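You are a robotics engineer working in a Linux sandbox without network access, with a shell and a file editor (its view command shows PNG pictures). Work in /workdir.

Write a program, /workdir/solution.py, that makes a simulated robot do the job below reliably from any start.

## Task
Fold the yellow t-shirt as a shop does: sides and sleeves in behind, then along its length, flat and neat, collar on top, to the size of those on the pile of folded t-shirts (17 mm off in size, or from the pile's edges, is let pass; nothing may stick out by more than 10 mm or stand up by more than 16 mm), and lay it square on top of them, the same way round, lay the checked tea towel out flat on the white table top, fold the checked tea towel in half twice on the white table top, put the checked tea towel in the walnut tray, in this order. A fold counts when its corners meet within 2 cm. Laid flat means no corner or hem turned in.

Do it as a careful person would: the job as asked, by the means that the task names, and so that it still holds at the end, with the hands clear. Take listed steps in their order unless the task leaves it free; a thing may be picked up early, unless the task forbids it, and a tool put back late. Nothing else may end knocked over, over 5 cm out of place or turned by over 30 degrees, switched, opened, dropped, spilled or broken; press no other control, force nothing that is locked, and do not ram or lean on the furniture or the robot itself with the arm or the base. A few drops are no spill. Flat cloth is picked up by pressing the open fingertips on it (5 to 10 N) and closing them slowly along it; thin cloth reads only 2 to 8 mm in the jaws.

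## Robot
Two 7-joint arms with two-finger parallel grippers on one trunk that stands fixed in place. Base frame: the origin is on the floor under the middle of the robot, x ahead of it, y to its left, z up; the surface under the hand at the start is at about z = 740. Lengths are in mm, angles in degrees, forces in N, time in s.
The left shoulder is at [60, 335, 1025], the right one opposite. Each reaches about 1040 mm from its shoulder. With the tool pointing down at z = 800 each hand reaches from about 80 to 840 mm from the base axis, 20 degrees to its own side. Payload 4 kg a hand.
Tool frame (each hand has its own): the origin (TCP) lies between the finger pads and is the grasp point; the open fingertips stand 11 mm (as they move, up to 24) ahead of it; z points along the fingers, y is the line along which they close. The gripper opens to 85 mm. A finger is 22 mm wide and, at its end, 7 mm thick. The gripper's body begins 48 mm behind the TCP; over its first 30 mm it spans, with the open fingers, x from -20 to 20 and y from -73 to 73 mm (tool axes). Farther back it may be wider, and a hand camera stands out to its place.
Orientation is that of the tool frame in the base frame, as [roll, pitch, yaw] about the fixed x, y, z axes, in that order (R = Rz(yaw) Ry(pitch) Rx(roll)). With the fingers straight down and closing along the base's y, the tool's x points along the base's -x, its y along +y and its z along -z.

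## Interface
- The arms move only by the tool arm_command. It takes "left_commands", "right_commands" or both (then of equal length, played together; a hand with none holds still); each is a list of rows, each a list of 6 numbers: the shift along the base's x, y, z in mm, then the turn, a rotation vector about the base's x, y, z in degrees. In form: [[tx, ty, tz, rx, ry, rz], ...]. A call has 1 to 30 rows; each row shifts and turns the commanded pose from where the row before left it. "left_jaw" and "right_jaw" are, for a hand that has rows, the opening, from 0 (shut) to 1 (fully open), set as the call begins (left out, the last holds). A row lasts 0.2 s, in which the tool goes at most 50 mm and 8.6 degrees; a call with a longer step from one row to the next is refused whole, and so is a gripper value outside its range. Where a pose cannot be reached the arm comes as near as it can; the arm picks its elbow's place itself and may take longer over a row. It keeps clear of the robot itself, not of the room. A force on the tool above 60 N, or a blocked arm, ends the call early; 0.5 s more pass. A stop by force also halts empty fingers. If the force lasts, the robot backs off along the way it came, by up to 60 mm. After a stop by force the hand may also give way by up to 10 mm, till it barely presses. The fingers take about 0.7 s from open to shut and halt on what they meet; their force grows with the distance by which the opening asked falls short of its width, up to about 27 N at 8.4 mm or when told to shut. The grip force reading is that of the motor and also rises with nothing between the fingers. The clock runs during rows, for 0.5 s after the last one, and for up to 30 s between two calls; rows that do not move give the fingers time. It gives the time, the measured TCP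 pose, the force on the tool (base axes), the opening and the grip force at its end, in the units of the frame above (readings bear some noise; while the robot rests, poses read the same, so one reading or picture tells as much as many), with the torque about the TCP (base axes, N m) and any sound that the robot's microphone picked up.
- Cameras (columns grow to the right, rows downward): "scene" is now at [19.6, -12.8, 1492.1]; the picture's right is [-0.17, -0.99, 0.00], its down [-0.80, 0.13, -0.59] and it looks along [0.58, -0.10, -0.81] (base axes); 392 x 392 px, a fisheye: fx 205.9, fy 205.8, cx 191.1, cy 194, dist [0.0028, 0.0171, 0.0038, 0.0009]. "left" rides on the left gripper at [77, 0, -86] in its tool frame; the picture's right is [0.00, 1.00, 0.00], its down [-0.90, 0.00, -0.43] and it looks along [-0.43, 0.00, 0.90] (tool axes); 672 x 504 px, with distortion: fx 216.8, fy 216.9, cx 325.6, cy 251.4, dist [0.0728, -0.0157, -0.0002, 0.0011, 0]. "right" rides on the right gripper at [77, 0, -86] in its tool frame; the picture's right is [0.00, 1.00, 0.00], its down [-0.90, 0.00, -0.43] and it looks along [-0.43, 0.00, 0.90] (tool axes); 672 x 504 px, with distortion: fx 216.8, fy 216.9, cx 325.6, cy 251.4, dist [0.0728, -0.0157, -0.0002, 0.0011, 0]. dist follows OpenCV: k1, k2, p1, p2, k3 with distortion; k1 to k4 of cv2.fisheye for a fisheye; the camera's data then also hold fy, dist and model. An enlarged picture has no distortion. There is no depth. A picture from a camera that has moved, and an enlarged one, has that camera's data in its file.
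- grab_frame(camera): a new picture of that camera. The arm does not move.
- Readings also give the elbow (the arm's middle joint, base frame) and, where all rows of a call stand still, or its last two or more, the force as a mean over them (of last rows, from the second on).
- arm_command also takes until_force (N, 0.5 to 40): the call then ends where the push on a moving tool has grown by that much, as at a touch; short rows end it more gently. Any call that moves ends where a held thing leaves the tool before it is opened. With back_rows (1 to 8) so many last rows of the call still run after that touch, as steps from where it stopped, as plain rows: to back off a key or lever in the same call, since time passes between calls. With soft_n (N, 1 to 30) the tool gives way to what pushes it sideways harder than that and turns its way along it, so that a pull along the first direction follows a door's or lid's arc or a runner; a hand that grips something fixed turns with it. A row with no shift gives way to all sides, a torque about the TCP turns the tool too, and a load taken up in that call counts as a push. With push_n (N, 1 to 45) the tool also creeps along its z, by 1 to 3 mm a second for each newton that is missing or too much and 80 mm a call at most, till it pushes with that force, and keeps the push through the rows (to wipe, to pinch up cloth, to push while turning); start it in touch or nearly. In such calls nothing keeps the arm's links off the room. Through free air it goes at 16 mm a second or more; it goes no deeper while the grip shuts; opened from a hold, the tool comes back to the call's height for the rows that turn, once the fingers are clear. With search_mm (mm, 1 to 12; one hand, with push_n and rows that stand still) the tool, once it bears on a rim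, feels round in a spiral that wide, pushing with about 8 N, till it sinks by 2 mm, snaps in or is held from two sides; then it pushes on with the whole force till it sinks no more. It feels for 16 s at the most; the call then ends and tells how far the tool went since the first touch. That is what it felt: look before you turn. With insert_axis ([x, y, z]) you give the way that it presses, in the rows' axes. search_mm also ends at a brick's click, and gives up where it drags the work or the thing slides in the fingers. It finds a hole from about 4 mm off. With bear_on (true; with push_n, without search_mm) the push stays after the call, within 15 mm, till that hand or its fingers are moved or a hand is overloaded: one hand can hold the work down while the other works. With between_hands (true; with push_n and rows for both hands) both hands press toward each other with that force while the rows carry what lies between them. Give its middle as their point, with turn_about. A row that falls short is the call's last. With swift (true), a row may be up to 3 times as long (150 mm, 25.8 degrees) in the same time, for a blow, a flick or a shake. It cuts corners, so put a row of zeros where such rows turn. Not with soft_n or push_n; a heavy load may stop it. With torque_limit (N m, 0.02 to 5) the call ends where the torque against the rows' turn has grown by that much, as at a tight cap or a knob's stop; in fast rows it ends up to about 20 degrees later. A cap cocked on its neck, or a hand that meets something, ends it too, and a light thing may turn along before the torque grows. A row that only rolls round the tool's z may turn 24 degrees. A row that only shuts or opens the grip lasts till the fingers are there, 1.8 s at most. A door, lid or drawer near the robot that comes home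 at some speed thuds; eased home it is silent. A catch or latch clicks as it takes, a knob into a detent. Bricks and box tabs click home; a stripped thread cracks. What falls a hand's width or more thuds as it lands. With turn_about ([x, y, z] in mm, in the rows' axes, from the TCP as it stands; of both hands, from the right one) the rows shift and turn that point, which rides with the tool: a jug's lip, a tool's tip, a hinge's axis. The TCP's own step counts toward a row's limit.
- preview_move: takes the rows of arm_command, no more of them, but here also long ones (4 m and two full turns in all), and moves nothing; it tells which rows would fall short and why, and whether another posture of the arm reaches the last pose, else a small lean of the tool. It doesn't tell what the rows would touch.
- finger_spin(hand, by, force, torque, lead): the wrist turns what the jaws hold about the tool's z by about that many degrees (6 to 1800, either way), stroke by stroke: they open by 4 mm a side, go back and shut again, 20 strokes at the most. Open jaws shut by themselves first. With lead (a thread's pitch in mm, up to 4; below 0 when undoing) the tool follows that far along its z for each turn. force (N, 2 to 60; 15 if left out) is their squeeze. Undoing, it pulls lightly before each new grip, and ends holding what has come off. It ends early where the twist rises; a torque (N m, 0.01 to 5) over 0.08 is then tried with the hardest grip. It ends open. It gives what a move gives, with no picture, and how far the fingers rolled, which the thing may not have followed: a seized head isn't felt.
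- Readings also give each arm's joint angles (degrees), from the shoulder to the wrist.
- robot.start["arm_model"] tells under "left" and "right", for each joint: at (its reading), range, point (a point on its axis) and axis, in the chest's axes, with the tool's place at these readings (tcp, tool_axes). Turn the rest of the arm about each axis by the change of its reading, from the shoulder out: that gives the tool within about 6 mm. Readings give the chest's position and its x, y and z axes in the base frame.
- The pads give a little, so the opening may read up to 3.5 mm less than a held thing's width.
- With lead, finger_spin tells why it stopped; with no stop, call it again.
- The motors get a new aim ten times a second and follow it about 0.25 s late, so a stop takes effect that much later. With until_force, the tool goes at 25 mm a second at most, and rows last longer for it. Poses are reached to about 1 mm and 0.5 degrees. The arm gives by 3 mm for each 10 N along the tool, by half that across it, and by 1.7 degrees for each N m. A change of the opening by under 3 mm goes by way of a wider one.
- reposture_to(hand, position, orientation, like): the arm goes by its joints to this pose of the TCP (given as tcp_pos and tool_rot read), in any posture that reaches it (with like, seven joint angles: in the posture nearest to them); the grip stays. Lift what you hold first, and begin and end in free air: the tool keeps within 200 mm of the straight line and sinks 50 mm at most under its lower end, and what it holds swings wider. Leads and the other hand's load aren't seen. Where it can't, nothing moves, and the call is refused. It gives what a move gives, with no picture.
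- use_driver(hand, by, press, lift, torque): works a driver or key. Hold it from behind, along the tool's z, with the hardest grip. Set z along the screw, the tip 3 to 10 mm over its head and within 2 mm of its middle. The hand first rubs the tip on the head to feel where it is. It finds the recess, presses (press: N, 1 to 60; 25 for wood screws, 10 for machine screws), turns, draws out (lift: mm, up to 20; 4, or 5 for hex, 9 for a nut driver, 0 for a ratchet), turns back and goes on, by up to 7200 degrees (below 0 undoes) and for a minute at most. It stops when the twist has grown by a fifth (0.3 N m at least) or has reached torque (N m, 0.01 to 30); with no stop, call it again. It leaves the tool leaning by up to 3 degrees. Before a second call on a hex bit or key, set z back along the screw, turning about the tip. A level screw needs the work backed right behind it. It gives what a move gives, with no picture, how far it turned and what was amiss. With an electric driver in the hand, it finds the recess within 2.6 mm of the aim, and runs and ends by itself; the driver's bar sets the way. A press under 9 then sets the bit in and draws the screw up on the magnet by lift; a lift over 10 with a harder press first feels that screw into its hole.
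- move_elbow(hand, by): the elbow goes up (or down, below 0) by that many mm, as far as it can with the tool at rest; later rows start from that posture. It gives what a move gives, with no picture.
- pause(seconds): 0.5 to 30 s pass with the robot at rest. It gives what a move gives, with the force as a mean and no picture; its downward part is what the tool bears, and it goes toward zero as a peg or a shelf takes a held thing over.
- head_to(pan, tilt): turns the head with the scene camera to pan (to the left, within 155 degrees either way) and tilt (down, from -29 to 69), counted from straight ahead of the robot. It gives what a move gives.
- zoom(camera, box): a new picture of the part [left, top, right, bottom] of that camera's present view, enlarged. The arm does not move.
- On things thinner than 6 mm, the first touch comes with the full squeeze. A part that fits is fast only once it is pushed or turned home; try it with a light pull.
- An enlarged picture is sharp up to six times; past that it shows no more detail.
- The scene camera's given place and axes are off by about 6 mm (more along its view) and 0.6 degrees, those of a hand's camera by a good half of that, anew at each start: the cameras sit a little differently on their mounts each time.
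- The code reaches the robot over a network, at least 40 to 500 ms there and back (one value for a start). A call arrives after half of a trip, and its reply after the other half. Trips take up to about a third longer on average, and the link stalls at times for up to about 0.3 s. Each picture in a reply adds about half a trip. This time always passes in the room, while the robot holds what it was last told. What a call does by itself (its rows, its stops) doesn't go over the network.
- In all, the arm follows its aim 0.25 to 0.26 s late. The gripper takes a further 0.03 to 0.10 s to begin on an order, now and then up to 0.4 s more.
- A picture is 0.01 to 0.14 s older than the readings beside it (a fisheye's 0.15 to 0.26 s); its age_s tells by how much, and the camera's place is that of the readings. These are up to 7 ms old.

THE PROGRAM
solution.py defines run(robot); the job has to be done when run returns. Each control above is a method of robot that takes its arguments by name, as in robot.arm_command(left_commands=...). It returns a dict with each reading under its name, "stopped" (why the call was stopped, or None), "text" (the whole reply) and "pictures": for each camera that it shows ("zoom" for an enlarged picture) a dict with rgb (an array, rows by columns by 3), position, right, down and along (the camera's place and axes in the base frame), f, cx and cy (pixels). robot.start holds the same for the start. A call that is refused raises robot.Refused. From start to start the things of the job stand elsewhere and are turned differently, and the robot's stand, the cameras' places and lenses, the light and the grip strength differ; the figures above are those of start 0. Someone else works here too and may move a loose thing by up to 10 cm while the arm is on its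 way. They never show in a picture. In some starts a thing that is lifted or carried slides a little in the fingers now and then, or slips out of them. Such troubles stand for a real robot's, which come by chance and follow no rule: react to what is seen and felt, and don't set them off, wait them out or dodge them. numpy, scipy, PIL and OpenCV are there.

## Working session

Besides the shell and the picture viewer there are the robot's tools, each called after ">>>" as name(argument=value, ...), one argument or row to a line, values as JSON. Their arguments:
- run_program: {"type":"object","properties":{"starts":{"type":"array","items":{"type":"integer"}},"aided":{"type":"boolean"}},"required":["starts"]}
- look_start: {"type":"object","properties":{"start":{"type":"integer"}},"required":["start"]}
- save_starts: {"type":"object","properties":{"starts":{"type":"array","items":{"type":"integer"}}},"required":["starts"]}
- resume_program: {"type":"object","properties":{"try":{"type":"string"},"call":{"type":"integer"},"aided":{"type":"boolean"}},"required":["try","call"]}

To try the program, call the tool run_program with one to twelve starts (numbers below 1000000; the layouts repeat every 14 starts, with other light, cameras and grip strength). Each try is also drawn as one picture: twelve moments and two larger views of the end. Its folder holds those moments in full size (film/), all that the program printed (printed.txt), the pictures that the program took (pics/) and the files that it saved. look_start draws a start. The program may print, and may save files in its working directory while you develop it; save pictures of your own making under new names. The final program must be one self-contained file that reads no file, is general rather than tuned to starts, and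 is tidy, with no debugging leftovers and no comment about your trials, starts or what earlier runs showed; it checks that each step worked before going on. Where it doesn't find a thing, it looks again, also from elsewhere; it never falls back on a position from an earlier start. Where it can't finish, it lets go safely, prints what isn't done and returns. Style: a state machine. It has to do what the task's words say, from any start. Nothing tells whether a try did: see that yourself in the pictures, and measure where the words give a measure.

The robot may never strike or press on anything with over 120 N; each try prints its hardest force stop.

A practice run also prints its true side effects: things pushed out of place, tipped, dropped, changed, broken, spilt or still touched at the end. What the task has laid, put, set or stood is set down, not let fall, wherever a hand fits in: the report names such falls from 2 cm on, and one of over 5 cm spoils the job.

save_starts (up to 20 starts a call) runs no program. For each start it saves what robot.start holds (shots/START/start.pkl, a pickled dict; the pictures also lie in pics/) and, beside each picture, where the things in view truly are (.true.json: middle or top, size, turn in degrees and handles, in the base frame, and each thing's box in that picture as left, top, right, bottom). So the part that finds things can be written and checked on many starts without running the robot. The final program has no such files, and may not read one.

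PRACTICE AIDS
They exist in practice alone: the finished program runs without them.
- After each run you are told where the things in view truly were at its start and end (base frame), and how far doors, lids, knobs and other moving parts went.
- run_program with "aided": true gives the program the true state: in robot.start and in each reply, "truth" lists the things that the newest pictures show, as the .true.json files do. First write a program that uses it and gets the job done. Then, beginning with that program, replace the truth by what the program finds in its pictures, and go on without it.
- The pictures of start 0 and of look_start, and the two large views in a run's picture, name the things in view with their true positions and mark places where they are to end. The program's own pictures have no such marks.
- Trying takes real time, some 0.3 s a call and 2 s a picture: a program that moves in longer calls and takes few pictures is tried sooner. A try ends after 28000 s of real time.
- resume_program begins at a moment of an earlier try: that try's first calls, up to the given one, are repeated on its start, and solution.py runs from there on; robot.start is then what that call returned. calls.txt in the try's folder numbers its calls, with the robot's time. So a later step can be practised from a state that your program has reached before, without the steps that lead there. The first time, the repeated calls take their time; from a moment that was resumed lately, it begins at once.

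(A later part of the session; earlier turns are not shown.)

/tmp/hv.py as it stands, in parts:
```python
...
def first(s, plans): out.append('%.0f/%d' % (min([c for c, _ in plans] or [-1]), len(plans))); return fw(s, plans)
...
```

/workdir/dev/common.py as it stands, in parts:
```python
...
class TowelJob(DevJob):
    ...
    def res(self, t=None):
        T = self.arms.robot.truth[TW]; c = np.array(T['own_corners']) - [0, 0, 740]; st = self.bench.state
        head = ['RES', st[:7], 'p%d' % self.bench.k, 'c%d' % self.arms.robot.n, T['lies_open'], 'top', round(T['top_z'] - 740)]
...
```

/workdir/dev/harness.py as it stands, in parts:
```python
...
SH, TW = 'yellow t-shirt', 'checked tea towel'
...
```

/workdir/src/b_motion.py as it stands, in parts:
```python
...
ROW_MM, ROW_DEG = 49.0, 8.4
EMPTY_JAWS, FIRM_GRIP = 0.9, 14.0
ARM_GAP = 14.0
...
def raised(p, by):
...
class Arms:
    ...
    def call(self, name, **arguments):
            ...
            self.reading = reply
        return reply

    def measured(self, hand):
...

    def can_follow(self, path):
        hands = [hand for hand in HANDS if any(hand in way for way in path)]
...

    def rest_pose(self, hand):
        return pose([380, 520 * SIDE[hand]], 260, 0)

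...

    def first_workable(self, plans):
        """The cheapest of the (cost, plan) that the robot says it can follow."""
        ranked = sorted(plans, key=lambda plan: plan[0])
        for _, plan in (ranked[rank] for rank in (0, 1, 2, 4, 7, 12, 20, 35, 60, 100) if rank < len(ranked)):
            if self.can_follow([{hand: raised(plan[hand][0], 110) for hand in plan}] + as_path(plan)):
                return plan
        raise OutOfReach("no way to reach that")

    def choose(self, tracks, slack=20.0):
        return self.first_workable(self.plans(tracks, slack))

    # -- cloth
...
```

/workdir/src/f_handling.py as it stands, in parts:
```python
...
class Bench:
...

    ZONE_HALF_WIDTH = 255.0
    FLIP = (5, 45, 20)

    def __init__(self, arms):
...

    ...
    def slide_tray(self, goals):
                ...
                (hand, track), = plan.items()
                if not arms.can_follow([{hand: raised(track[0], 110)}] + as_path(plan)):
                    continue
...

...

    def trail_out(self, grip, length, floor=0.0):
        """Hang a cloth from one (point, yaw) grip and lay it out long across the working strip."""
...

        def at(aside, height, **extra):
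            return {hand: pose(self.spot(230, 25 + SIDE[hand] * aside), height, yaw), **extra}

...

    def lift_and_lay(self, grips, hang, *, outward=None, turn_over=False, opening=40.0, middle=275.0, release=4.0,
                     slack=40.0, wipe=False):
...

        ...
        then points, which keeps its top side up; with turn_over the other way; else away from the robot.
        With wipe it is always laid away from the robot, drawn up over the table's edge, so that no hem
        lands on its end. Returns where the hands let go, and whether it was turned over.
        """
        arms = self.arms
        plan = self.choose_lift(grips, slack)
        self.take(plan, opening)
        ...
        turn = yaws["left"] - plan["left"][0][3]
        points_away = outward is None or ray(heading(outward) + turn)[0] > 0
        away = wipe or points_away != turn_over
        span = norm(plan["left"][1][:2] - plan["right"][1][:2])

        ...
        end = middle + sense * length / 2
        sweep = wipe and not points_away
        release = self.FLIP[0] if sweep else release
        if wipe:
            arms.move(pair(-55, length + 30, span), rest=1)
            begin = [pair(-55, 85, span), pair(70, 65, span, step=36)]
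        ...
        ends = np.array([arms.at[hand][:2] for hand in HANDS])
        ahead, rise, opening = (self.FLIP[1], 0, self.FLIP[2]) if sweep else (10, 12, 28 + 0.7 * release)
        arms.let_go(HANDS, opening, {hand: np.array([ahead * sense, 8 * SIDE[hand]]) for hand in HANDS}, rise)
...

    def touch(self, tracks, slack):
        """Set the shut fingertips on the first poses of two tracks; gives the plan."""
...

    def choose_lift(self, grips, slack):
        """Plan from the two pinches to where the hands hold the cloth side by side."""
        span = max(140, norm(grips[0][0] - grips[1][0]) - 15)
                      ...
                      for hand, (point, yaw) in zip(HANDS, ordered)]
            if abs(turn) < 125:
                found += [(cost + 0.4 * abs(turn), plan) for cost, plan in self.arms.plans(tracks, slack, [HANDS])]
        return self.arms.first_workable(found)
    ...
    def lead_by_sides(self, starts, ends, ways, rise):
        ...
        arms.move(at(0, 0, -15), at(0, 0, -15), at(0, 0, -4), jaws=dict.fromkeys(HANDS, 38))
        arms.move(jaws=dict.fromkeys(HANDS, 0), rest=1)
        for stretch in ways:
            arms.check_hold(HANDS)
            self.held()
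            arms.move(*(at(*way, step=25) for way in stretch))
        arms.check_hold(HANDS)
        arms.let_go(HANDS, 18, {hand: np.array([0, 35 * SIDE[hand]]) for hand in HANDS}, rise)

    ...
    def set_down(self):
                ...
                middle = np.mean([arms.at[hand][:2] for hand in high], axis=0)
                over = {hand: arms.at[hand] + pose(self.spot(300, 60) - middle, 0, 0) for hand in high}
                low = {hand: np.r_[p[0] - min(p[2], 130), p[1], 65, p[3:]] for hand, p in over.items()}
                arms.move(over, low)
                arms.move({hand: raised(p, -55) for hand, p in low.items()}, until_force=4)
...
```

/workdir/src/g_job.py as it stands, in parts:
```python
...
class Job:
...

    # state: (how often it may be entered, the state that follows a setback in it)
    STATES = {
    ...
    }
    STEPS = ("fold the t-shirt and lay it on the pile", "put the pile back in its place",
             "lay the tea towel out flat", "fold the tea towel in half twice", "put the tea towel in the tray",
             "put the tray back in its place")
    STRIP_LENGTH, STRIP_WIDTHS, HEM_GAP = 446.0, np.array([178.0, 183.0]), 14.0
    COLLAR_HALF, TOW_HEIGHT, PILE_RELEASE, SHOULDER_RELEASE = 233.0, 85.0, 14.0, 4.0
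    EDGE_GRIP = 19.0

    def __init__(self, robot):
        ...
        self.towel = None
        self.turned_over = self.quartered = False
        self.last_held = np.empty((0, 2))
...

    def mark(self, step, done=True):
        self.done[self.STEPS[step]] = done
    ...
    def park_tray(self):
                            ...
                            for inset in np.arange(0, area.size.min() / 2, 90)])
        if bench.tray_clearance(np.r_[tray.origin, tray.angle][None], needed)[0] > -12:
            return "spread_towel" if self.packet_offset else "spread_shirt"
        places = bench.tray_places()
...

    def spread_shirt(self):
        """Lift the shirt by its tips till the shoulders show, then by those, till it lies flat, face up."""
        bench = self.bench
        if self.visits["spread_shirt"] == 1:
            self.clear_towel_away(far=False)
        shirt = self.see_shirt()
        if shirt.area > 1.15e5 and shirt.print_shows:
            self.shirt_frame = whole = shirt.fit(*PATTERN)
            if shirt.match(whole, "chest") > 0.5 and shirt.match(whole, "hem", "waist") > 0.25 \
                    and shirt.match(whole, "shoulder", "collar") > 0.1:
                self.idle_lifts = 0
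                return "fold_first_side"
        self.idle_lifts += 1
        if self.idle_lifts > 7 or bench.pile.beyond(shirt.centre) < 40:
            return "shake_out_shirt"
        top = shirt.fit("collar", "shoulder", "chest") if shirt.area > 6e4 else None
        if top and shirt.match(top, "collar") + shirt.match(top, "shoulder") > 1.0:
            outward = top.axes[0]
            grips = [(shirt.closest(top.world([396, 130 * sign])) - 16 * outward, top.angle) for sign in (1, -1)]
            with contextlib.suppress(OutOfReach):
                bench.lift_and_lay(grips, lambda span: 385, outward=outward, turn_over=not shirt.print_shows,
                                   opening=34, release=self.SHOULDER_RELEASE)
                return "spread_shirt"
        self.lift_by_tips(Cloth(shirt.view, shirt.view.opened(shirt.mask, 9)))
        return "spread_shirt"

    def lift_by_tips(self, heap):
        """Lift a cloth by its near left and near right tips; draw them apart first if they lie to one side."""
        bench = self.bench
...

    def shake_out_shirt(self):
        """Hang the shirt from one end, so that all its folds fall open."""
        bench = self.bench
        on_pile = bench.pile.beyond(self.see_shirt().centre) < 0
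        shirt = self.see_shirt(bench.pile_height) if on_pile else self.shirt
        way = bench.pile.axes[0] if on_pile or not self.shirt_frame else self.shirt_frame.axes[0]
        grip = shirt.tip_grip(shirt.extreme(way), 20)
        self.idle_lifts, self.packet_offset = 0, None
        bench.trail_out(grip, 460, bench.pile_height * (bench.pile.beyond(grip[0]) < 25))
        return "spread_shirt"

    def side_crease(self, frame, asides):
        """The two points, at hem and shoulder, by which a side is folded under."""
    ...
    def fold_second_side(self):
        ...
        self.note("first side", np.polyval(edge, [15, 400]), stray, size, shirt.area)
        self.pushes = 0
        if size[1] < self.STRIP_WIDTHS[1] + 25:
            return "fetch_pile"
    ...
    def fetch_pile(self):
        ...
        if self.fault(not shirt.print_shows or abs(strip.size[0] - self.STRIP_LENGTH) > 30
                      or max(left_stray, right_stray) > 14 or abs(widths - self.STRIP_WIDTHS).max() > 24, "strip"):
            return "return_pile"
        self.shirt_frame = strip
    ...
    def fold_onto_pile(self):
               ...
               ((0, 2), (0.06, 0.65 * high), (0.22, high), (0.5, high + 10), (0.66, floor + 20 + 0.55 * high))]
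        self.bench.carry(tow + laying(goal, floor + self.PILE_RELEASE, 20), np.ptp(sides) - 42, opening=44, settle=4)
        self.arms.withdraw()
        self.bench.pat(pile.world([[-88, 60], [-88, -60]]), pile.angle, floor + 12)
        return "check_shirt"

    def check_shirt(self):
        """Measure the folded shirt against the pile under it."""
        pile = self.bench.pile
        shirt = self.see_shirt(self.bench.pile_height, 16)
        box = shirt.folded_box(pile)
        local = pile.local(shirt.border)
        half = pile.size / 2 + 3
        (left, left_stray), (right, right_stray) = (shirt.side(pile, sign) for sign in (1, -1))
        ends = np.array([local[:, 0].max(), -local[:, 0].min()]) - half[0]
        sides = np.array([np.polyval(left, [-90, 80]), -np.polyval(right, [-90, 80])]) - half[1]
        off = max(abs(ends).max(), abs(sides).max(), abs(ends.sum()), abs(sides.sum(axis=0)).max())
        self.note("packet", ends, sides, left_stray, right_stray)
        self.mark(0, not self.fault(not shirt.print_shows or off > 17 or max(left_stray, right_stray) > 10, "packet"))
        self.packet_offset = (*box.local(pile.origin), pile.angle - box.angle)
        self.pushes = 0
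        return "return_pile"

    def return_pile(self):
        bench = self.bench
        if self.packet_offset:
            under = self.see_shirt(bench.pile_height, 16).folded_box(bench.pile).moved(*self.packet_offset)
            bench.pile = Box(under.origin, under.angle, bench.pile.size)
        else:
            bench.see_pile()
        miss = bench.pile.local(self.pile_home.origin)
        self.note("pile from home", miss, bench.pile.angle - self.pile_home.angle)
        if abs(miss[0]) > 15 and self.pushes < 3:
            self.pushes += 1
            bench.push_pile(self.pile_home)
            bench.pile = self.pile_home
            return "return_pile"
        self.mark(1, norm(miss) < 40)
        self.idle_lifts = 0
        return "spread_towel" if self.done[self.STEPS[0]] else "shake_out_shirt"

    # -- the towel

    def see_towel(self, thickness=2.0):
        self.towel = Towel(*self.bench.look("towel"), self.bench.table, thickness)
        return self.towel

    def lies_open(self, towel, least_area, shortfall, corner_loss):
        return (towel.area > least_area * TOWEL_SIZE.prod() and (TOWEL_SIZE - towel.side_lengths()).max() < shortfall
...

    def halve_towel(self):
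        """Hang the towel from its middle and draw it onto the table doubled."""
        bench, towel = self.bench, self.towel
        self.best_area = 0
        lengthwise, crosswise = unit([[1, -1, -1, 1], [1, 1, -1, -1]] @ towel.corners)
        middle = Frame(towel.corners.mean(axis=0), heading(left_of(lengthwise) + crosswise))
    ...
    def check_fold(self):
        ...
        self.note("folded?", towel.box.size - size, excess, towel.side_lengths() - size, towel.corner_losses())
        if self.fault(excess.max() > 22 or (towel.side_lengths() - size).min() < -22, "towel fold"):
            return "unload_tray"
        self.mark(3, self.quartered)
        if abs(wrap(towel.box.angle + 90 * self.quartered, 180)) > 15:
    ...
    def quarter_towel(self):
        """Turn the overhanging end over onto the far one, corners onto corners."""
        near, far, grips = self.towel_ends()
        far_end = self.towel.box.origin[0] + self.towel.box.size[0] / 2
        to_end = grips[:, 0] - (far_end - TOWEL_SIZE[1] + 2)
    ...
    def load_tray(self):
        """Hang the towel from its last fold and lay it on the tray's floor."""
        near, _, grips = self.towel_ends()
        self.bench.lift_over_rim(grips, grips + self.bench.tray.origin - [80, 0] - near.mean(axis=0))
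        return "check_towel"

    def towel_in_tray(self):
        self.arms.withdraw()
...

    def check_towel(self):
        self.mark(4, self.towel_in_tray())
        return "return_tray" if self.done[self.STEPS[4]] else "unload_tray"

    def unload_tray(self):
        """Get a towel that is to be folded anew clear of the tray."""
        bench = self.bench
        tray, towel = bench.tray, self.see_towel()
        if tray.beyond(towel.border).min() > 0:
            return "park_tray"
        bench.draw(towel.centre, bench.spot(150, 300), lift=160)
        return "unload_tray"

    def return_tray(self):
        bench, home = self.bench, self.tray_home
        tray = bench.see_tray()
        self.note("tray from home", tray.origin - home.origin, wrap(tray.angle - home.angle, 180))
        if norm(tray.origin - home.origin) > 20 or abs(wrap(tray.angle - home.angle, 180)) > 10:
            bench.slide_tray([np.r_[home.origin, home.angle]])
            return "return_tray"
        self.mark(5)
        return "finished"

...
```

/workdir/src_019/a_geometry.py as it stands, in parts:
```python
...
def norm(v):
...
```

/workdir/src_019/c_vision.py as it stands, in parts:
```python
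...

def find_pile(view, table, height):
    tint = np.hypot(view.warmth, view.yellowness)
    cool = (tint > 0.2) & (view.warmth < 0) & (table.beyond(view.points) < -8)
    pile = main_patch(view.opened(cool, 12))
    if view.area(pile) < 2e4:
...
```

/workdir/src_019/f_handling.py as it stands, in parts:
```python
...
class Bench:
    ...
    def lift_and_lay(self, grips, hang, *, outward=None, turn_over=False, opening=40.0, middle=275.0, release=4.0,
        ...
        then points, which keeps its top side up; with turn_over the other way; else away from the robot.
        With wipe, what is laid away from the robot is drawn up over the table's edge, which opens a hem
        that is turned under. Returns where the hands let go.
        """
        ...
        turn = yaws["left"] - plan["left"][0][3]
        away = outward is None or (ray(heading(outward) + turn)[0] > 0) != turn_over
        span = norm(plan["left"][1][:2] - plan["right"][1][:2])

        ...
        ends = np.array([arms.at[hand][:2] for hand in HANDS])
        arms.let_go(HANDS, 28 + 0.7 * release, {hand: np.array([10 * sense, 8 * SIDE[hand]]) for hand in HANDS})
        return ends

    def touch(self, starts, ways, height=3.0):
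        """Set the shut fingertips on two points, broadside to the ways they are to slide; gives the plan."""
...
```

View /workdir/viz/m.jpg

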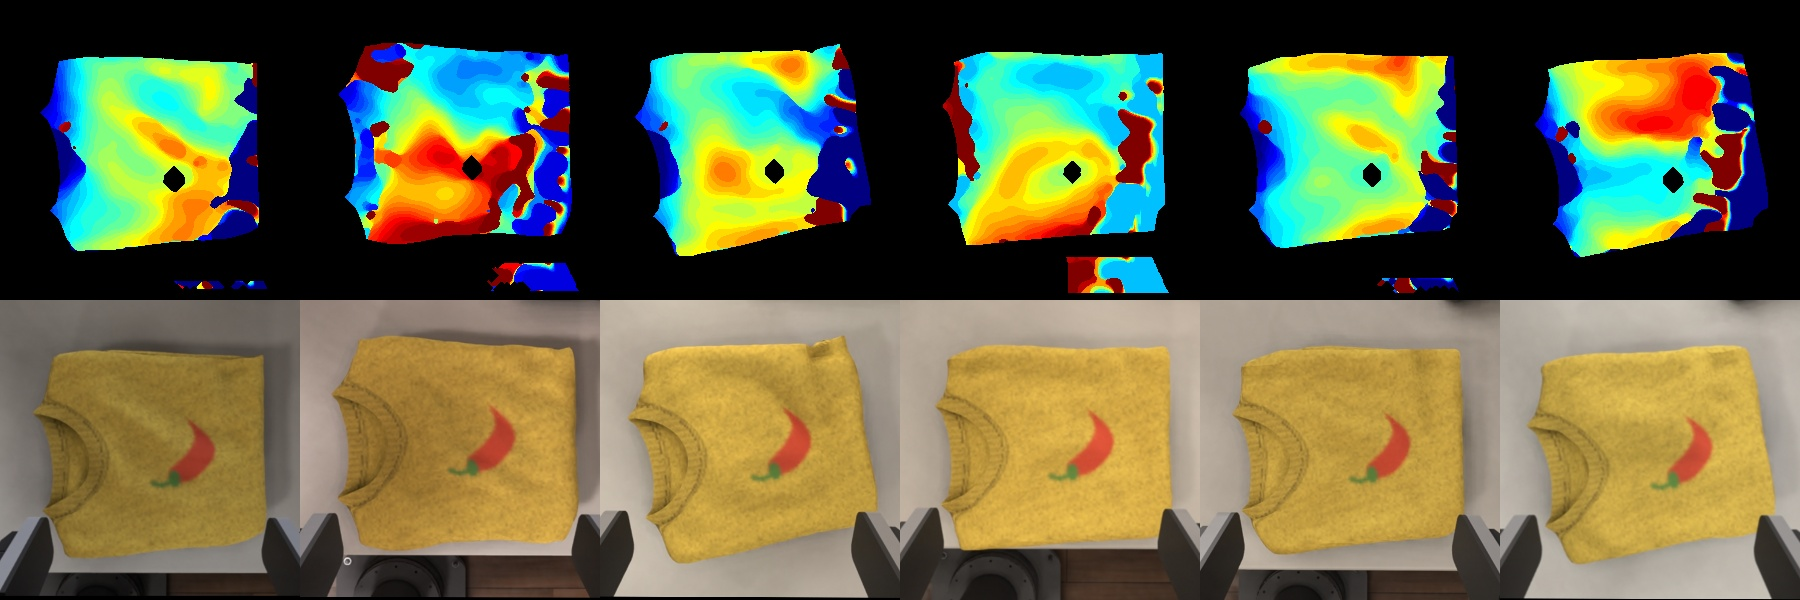

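```bash
cd /workdir
python3 - <<'E'
def rep(a,b):
    global s
    assert s.count(a)==1,(s.count(a),a)
    s=s.replace(a,b)
def cut(a,b,new):
    global s
    i=s.index(a); j=s.index(b,i); s=s[:i]+new+s[j:]
p='/workdir/src/b_motion.py'; s=open(p).read()
cut('    def first_workable','    def choose(','''    def first_workable(self, plans):
        """A cheap one of the (cost, plan) that the robot says it can follow; the hands swap roles in turn."""
        by_roles = {}
        for _, plan in sorted(plans, key=lambda plan: plan[0]):
            by_roles.setdefault(tuple(plan), []).append(plan)
        for rank, ranked in itertools.product((0, 1, 3, 7, 15, 30, 60, 100), by_roles.values()):
            if rank < len(ranked) and self.can_follow(ranked[rank]):
                return ranked[rank]
        raise OutOfReach("no way to reach that")

''')
cut('    def can_follow','    def rest_pose','''    def can_follow(self, plan):
        path = [{hand: raised(track[0], 110) for hand, track in plan.items()}, *as_path(plan)]
        for scale in (4, 8, 16):
            rows, _ = self.rows(path, list(plan), scale)
            if max(map(len, rows.values())) <= 30:
                break
        reply = self.call("preview_move", **{hand + "_commands": rows[hand][:30] for hand in plan})
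        return "fall short" not in reply["text"]

''')
rep('EMPTY_JAWS, FIRM_GRIP = 0.9, 14.0','EMPTY_JAWS, TWO_LAYERS, FIRM_GRIP = 0.9, 1.75, 14.0')
open(p,'w').write(s)

p='/workdir/src/f_handling.py'; s=open(p).read()
rep('''arms.can_follow([{hand: raised(track[0], 110)}] + as_path(plan))''','arms.can_follow(plan)')
rep('''    FLIP = (5, 45, 20)
''','')
rep('''        With wipe it is always laid away from the robot, drawn up over the table's edge, so that no hem
        lands on its end. Returns where the hands let go, and whether it was turned over.''','''        With wipe, what is laid away from the robot is drawn up over the table's edge, which opens a hem
        that is turned under. Returns where the hands let go.''')
rep('''        points_away = outward is None or ray(heading(outward) + turn)[0] > 0
        away = wipe or points_away != turn_over
''','''        away = outward is None or (ray(heading(outward) + turn)[0] > 0) != turn_over
''')
rep('''        sweep = wipe and not points_away
        release = self.FLIP[0] if sweep else release
        if wipe:
''','''        if wipe and away:
''')
cut('        ahead, rise, opening = (self.FLIP','    def touch(','''        arms.let_go(HANDS, 28 + 0.7 * release, {hand: np.array([10 * sense, 8 * SIDE[hand]]) for hand in HANDS})
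        return ends

''')
rep('plan = self.choose_lift(grips, slack)','plan = self.choose_lift(grips, slack, outward if wipe else None)')
rep('''    def choose_lift(self, grips, slack):
        """Plan from the two pinches to where the hands hold the cloth side by side."""''','''    def choose_lift(self, grips, slack, lead):
        """Plan from two pinches to where the hands are side by side; lead had better point ahead then."""''')
rep('''            if abs(turn) < 125:
                found += [(cost + 0.4 * abs(turn), plan) for cost, plan''','''            awkward = 0.4 * abs(turn) + (0 if lead is None or ray(heading(lead) + turn)[0] > 0 else 60)
            if abs(turn) < 125:
                found += [(cost + awkward, plan) for cost, plan''')
rep('def trail_out(self, grip, length, floor=0.0):','def trail_out(self, grip, length, floor=0.0, depth=230.0):')
rep('self.spot(230, 25 + SIDE[hand] * aside)','self.spot(depth, 25 + SIDE[hand] * aside)')
rep('''    def lift_and_lay(self''','''    def lift_off(self, cloth, thing, height):
        """Take a cloth well away from the edges of the thing that it lies on, and lay it out beyond that."""
        inner = cloth.view.points[~cloth.view.grown(~cloth.mask, 16)]
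        inner = np.vstack([cloth.centre, inner])
        point = inner[abs(thing.beyond(inner)).argmax()]
        depth = thing.corners()[:, 0].max() - self.spot(0)[0] + 110
        self.trail_out((point, 0), 440, height * (thing.beyond(point) < 40), min(depth, 455))

    def lift_and_lay(self''')
rep('''        arms.move(jaws=dict.fromkeys(HANDS, 0), rest=1)
        for stretch in ways:''','''        arms.move(jaws=dict.fromkeys(HANDS, 0), rest=1)
        aside = {hand: np.array([0, 35 * SIDE[hand]]) for hand in HANDS}
        if min(map(arms.width, HANDS)) < TWO_LAYERS:
            arms.let_go(HANDS, 18, aside, 0)
            raise Setback("a layer is missing from the fingers")
        for stretch in ways:''')
rep('''arms.let_go(HANDS, 18, {hand: np.array([0, 35 * SIDE[hand]]) for hand in HANDS}, rise)''','arms.let_go(HANDS, 18, aside, rise)')
rep('''                over = {hand: arms.at[hand] + pose(self.spot(300, 60) - middle, 0, 0) for hand in high}
                low = {hand: np.r_[p[0] - min(p[2], 130), p[1], 65, p[3:]] for hand, p in over.items()}
''','''                shift = self.spot(320, 120) - middle
                over = {hand: np.r_[arms.at[hand][:2] + shift, 330, arms.at[hand][3], 0, 0] for hand in high}
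                low = {hand: p + pose((-110, 0), 65 - p[2], 0) for hand, p in over.items()}
''')
open(p,'w').write(s)

p='/workdir/src/c_vision.py'; s=open(p).read()
rep('''def find_pile(view, table, height):
    tint = np.hypot(view.warmth, view.yellowness)
    cool = (tint > 0.2) & (view.warmth < 0) & (table.beyond(view.points) < -8)
''','''def pile_colours(view, table):
    return (np.hypot(view.warmth, view.yellowness) > 0.2) & (view.warmth < 0) & (table.beyond(view.points) < -8)


def find_pile(view, table, height):
    cool = pile_colours(view, table)
''')
open(p,'w').write(s)

p='/workdir/src/g_job.py'; s=open(p).read()
cut('    # state: (how often','    STEPS = (','''    # state: (how often it may be entered, what follows a setback, what follows if it is out of reach)
    STATES = {
        "survey": (3, "survey", "survey"),
        "park_tray": (16, "park_tray", "park_tray"),
        "spread_shirt": (40, "spread_shirt", "spread_shirt"),
        "lift_shirt": (24, "spread_shirt", "shake_out_shirt"),
        "shake_out_shirt": (8, "spread_shirt", "spread_shirt"),
        "fold_first_side": (8, "spread_shirt", "lift_shirt"),
        "fold_second_side": (8, "fold_second_side", "shake_out_shirt"),
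        "fetch_pile": (12, "fetch_pile", "clear_pile"),
        "fold_onto_pile": (6, "fetch_pile", "clear_pile"),
        "check_shirt": (6, "clear_pile", "clear_pile"),
        "clear_pile": (10, "clear_pile", "clear_pile"),
        "return_pile": (20, "return_pile", "return_pile"),
        "spread_towel": (90, "spread_towel", "spread_towel"),
        "lift_towel": (40, "spread_towel", "spread_towel"),
        "smooth_towel": (30, "spread_towel", "spread_towel"),
        "square_towel": (30, "spread_towel", "spread_towel"),
        "halve_towel": (10, "spread_towel", "lift_towel"),
        "check_fold": (40, "check_fold", "clear_tray"),
        "edge_towel": (50, "check_fold", "clear_tray"),
        "quarter_towel": (12, "check_fold", "clear_tray"),
        "fetch_tray": (20, "fetch_tray", "fetch_tray"),
        "load_tray": (8, "check_fold", "clear_tray"),
        "check_towel": (8, "clear_tray", "clear_tray"),
        "clear_tray": (12, "clear_tray", "park_tray"),
        "return_tray": (8, "return_tray", "return_tray"),
    }
    PATIENCE = 2100.0
''')
rep('np.array([178.0, 183.0])','np.array([178.0, 174.0])')
rep('''    COLLAR_HALF, TOW_HEIGHT, PILE_RELEASE, SHOULDER_RELEASE = 233.0, 85.0, 14.0, 4.0
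''','''    COLLAR_HALF, TOW_HEIGHT = 230.0, 78.0
''')
cut('        self.turned_over = self.quartered','    def mark(','''        self.quartered = self.given_up = False
        self.last_held = np.empty((0, 2))
        self.best_area = 0.0
        self.tries = Counter()

    def run(self, state="survey"):
        while state != "finished":
            limit, after_setback, if_out_of_reach = self.STATES[state]
            self.visits[state] += 1
            out_of_time = state.startswith("lift") and self.arms.reading["time_s"] > self.PATIENCE
            if self.visits[state] > limit or out_of_time:
                state = self.give_up(state)
                continue
            try:
                state = getattr(self, state)()
            except Setback as setback:
                print(f"{state}: {setback}")
                self.bench.set_down()
                state = if_out_of_reach if isinstance(setback, OutOfReach) else after_setback
        left = [step for step, done in self.done.items() if not done]
        print("Not done: " + "; ".join(left) if left else "The job is done.")

    def give_up(self, state):
        """Leave the rest undone, but put the pile and the tray back."""
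        print(f"Giving up in {state}.")
        self.given_up = True
        if state in ("survey", "return_tray"):
            return "finished"
        return "return_tray" if state == "return_pile" else "return_pile"

    def may_try(self, what, times):
        self.tries[what] += 1
        return self.tries[what] <= times

''')
rep('''        if bench.tray_clearance(np.r_[tray.origin, tray.angle][None], needed)[0] > -12:
''','''        if bench.tray_clearance(np.r_[tray.origin, tray.angle][None], needed)[0] > -12 or not self.may_try("park", 4):
            del self.tries["park"]
''')
cut('    def spread_shirt','    def lift_by_tips','''    def spread_shirt(self):
        """See whether the shirt lies flat and face up."""
        if self.visits["spread_shirt"] == 1:
            self.clear_towel_away(far=False)
        shirt = self.see_shirt()
        if shirt.area > 1.15e5 and shirt.print_shows:
            self.shirt_frame = whole = shirt.fit(*PATTERN)
            if (shirt.match(whole, "chest") > 0.5 and shirt.match(whole, "hem", "waist") > 0.25
                    and shirt.match(whole, "shoulder", "collar") > 0.1):
                del self.tries["shirt lift"]
                return "fold_first_side"
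        return "lift_shirt" if self.may_try("shirt lift", 7) else "shake_out_shirt"

    def lift_shirt(self):
        """Lift the shirt by its shoulders if they show, else by its tips, and lay it down trailing."""
        shirt = self.shirt
        top = shirt.fit("collar", "shoulder", "chest") if shirt.area > 6e4 else None
        if top and shirt.match(top, "collar") + shirt.match(top, "shoulder") > 1.0:
            outward = top.axes[0]
            grips = [(shirt.closest(top.world([396, 130 * sign])) - 16 * outward, top.angle) for sign in (1, -1)]
            with contextlib.suppress(OutOfReach):
                self.bench.lift_and_lay(grips, lambda span: 385, outward=outward, turn_over=not shirt.print_shows,
                                        opening=34)
                return "spread_shirt"
        self.lift_by_tips(Cloth(shirt.view, shirt.view.opened(shirt.mask, 9)))
        return "spread_shirt"

''')
cut('    def shake_out_shirt','    def side_crease','''    def shake_out_shirt(self):
        """Hang the shirt from one end, so that all its folds fall open."""
        shirt = self.see_shirt()
        way = self.shirt_frame.axes[0] if self.shirt_frame else ray(90)
        del self.tries["shirt lift"]
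        self.bench.trail_out(shirt.tip_grip(shirt.extreme(way), 20), 460)
        return "spread_shirt"

''')
rep('''        self.pushes = 0
        if size[1] <''','''        if size[1] <''')
rep('''> 24, "strip"):
            return "return_pile"''','''> 24, "strip"):
            return "clear_pile"''')
rep('floor + self.PILE_RELEASE','floor + 11')
rep('''        self.bench.pat(pile.world([[-88, 60], [-88, -60]]), pile.angle, floor + 12)
''','''        with contextlib.suppress(OutOfReach):
            self.bench.pat(pile.world([[-88, 60], [-88, -60]]), pile.angle, floor + 12)
''')
cut('    def check_shirt','    # -- the towel','''    def check_shirt(self):
        """Measure the folded shirt against the pile under it."""
        bench, pile = self.bench, self.bench.pile
        shirt = self.see_shirt(bench.pile_height, 22)
        view, box, local = shirt.view, shirt.folded_box(pile), pile.local(shirt.border)
        half = pile.size / 2 + [6, 4]
        (left, left_stray), (right, right_stray) = (shirt.side(pile, sign) for sign in (1, -1))
        ends = np.array([local[:, 0].max(), -local[:, 0].min()]) - half[0]
        sides = np.array([np.polyval(left, [-90, 80]), -np.polyval(right, [-90, 80])]) - half[1]
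        off = max(abs(ends).max(), abs(sides).max(), abs(ends.sum()), abs(sides.sum(axis=0)).max())
        bare = view.area(view.opened(pile_colours(view, bench.table), 4) & (pile.beyond(view.points) > 38))
        self.note("packet", ends, sides, left_stray, right_stray, bare)
        if self.fault(not shirt.print_shows or off > 18 or max(left_stray, right_stray) > 10 or bare > 1500,
                      "folded shirt"):
            return "clear_pile"
        self.mark(0)
        self.packet_offset = (*box.local(pile.origin), pile.angle - box.angle)
        return "return_pile"

    def clear_pile(self):
        """Get a shirt that is to be folded anew off the pile."""
        bench, shirt = self.bench, self.see_shirt()
        if bench.pile.beyond(np.vstack([shirt.border, shirt.centre])).min() > 0:
            return "return_pile"
        bench.lift_off(shirt, bench.pile, bench.pile_height + 15)
        return "clear_pile"

    def return_pile(self):
        bench = self.bench
        if self.packet_offset:
            under = self.see_shirt(bench.pile_height, 22).folded_box(bench.pile).moved(*self.packet_offset)
            bench.pile = Box(under.origin, under.angle, bench.pile.size)
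        else:
            bench.see_pile()
        miss = bench.pile.local(self.pile_home.origin)
        self.note("pile from home", miss, bench.pile.angle - self.pile_home.angle)
        if abs(miss[0]) > 15 and self.may_try("push", 4):
            bench.push_pile(self.pile_home)
            bench.pile = self.pile_home
            return "return_pile"
        del self.tries["push"]
        self.mark(1, norm(miss) < 40)
        if self.given_up:
            return "return_tray"
        return "spread_towel" if self.packet_offset else "shake_out_shirt"

''')
cut('    def lies_open','    def halve_towel','''    def lies_open(self, least_area, shortfall, corner_loss):
        towel = self.towel
        return (towel.area > least_area * TOWEL_SIZE.prod() and (TOWEL_SIZE - towel.side_lengths()).max() < shortfall
                and towel.corner_losses().max() < corner_loss)

    def overhang(self):
        return self.bench.spot(0)[0] - self.towel.border[:, 0].min()

    def spread_towel(self):
        """Choose what the towel needs next to lie flat and square. Handling curls its corners, which is allowed for."""
        towel = self.see_towel()
        curl = min(self.tries["open lift"], 7)
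        flat = self.lies_open(0.938 - 0.002 * curl, 21 + 2 * curl, 13 + curl)
        square = abs(towel.skew()) < 12 and self.overhang() < -5
        self.mark(2, flat and self.lies_open(0.93, 28, 17) and self.overhang() < 0)
        if not self.lies_open(0.923, 50, 24):
            return "lift_towel"
        if not self.tries["stroke"]:
            return "smooth_towel"
        if not square and self.lies_open(0.925, 32, 17) and self.may_try("tug", 3):
            return "square_towel"
        if flat and abs(towel.skew()) < 17:
            return "halve_towel"
        return "smooth_towel" if self.tries["stroke"] < 2 and not flat else "lift_towel"

    def lift_towel(self):
        """Lift the towel by a hem if one shows, else by two tips, else by one, and lay it down trailing."""
        towel, tries = self.towel, self.tries
        nearly_open = towel.area > 0.85 * TOWEL_SIZE.prod()
        tries["idle lift"] = 0 if towel.area > 1.04 * self.best_area or nearly_open else tries["idle lift"] + 1
        tries["open lift"] += nearly_open
        tries["stroke"] = tries["tug"] = 0
        self.best_area = 0 if nearly_open else max(self.best_area, towel.area)
        lifts = self.sound_sides() if nearly_open else self.hems_and_tips() if tries["idle lift"] < 3 else ()
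        for (ends, is_hem), slack in itertools.product(lifts, (16, 50)):
            with contextlib.suppress(OutOfReach):
                self.note("lift", is_hem, ends)
                self.last_held = self.bench.lift_and_lay(
                    self.hem_grips(ends) if is_hem else [towel.tip_grip(end, 21) for end in ends],
                    lambda span: np.interp(span, [270, 370, 470], [425, 300, 270]),
                    outward=np.mean(ends, axis=0) - towel.centre, opening=38, middle=265, release=24,
                    slack=slack if is_hem else 50, wipe=is_hem)
                return "spread_towel"
        tip = max(towel.tips(), default=0,
                  key=lambda i: towel.corner_likeness(i) + norm(towel.border[i] - towel.centre) / 300
                  - max(0, towel.border[i][0] - 780) / 150)
        self.note("trail", towel.border[tip])
        self.last_held, self.best_area, tries["idle lift"] = np.empty((0, 2)), 0, 0
        self.bench.trail_out(towel.tip_grip(towel.border[tip], 20), 470)
        return "spread_towel"

    def hem_grips(self, ends):
        """Pinches across a hem; after a lift that opened nothing farther in, where they take the top layer alone."""
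        along = unit(ends[1] - ends[0])
        inset = (32, 40) if self.tries["idle lift"] else (19, 13)
        return [(end + inset[0] * sign * along + inset[1] * left_of(along), heading(along) + 90)
                for end, sign in zip(ends, (1, -1))]

    def just_held(self, ends):
        return all((norm(self.last_held - end) < 75).any() for end in ends)

    def sound_sides(self):
        """The sides of a nearly open towel, the soundest first: what is turned in opens when it trails."""
        towel = self.towel
        short = np.maximum(0, (0.98 * TOWEL_SIZE - towel.side_lengths()).ravel())
        flaws = np.maximum(0, towel.corner_losses()) + 0.3 * (short + np.roll(short, 1))
        sides = np.stack([towel.corners, np.roll(towel.corners, -1, axis=0)], axis=1)
        facing_robot = unit(sides.mean(axis=1) - towel.centre)[:, 0] < -0.5
        cost = flaws + np.roll(flaws, -1) + 0.5 * short + 20 * facing_robot + [25 * self.just_held(s) for s in sides]
        return [(ends, True) for ends in sides[np.argsort(cost)]]

    def hems_and_tips(self):
        """(two points, whether they end a hem) to lift the towel by, most promising first."""
        towel = self.towel
        hems = [(ends, True) for score, *ends in towel.hems() if score > 0.45 and not self.just_held(ends)]
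        corner = {tip: towel.corner_likeness(tip) for tip in towel.tips()}
        pairs = []
        for i, j in itertools.combinations(corner, 2):
            ends = towel.border[[i, j]]
            if norm(ends[0] - ends[1]) > 150 and not self.just_held(ends):
                pairs.append((norm(ends[0] - ends[1]) + 150 * (corner[i] + corner[j]), ends))
        tips = [(ends, False) for score, ends in sorted(pairs, key=lambda pair: -pair[0]) if score > 330]
        return hems[:3] + tips[:2]

    def smooth_towel(self):
        """Stroke along the long hems out over the corners; the second time along those that fall short."""
        towel = self.towel
        shortfalls = (0.985 * TOWEL_SIZE - towel.side_lengths()).ravel()
        for hem in (0, 2) if self.may_try("stroke", 1) else np.flatnonzero(shortfalls >= min(8, shortfalls.max())):
            ends = towel.corners[[hem, (hem + 1) % 4]]
            out = unit(ends - ends[::-1])
            inward = left_of(out[1])
            starts = np.array([towel.closest(point) for point in ends - (50 if hem % 2 else 62) * out]) + 13 * inward
            with contextlib.suppress(OutOfReach):
                self.note("stroke", hem)
                self.bench.stroke_out(starts, ends + 22 * out + 8 * inward - starts)
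            if abs(out[0, 0]) > 0.5:
                self.arms.withdraw()
        return "spread_towel"

    def square_towel(self):
        """Draw an overhanging towel onto the table, or one long hem of a skewed towel along itself."""
        towel = self.towel
        if self.overhang() > -5:
            far = towel.corners[np.argsort(towel.corners[:, 0])[2:]]
            self.bench.tug(strokes(far + 0.2 * (towel.centre - far), [self.overhang() + 35, 0]))
        else:
            ends = min(towel.corners[:2], towel.corners[2:], key=lambda hem: hem[:, 0].sum())
            out = unit(ends - ends[::-1])
            self.bench.tug(strokes(ends - 40 * out + 14 * left_of(out[1]), 0.8 * towel.skew() * out[1]), 3)
        return "spread_towel"

''')
rep('''        self.best_area = 0
        lengthwise''','''        self.best_area, self.tries["side grip"] = 0.55 * TOWEL_SIZE.prod(), 0
        lengthwise''')
rep('''        if self.fault(excess.max() > 22 or (towel.side_lengths() - size).min() < -22, "towel fold"):
            return "unload_tray"
''','''        if self.fault(excess.max() > (20 if self.quartered else 15) or (towel.side_lengths() - size).min() < -22
                      or self.bench.tray.beyond(towel.border).min() < 0 or self.tries["side grip"] > 3, "towel's fold"):
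            return "clear_tray"
''')
rep('''        near, far, grips = self.towel_ends()
''','''        self.tries["side grip"] += 1
        near, far, grips = self.towel_ends()
''')
rep('''        near, _, grips = self.towel_ends()
''','''        self.tries["side grip"] += 1
        near, _, grips = self.towel_ends()
''')
cut('    def towel_in_tray','    def return_tray','''    def check_towel(self):
        """See that the towel lies within the tray's rims and is still folded."""
        tray = self.bench.see_tray()
        border = Cloth(*self.bench.look("towel"), TRAY_FLOOR + 3, TRAY_FLOOR + 9).border
        excess = bounding_box(border, fit_box(border).angle).size - TOWEL_SIZE / 2
        self.note("in tray?", tray.beyond(border).max(), excess)
        if self.fault(tray.beyond(border).max() > 0 or excess.max() > 16 or excess.min() < -30, "towel in the tray"):
            return "clear_tray"
        self.mark(4)
        return "return_tray"

    def clear_tray(self):
        """Get a towel that is to be folded anew off the tray."""
        bench, towel = self.bench, self.see_towel()
        self.mark(3, False)
        if bench.tray.beyond(towel.border).min() > 0:
            return "park_tray"
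        bench.lift_off(towel, bench.tray, TRAY_HEIGHT)
        self.best_area = 0
        return "clear_tray"

''')
open(p,'w').write(s)

p='/workdir/dev/common.py'; s=open(p).read()
cut('    def towel_in_tray','return r\n','XX')
rep('XXreturn r\n','''    def check_towel(self):
        r = super().check_towel(); self.res(); self.bench.top(self.bench.tray.origin, 170); return r
''')
rep('''        T = self.arms.robot.truth[TW]; c''','''        if TW not in self.arms.robot.truth: return
        T = self.arms.robot.truth[TW]; c''')
open(p,'w').write(s)
E
grep -n "idle_lifts\|self.pushes\|self.strokes\|self.tugs\|unload_tray\|turned_over\|SHOULDER_REL" src/*.py; python3 -m pyflakes --version 2>/dev/null || echo noflakes
```

```text
noflakes
```

```bash
cd /workdir && ls src dev && wc -l src/*.py && cat build.sh
```

```text
dev:
common.py
corr4.pkl
cz.py
e1.py
e10.py
e11.py
e12.py
e2.py
e3.py
e4.py
e5.py
e6.py
e7.py
e8.py
e9.py
fake.py
fake2.py
fake3.py
fake4.py
fake5.py
grips.py
harness.py
lib0.py
off.py
p.py
r.py
r.sh
s.sh
st.py
t1.py
t2.py
t3.py
t4.py
t5.py
t6.py
t7.py
t8.py
tl.sh
w.py

src:
a_geometry.py
b_motion.py
c_vision.py
d_towel_vision.py
e_shirt_vision.py
f_handling.py
g_job.py
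  112 src/a_geometry.py
  339 src/b_motion.py
  274 src/c_vision.py
  156 src/d_towel_vision.py
   79 src/e_shirt_vision.py
  454 src/f_handling.py
  576 src/g_job.py
 1990 total
#!/bin/bash
cd /workdir
if [ "$1" = final ]; then cat src/*.py > solution.py; else cat src/*.py dev/harness.py "$@" > solution.py; fi
python3 -c "import solution" && wc -l solution.py; date
```

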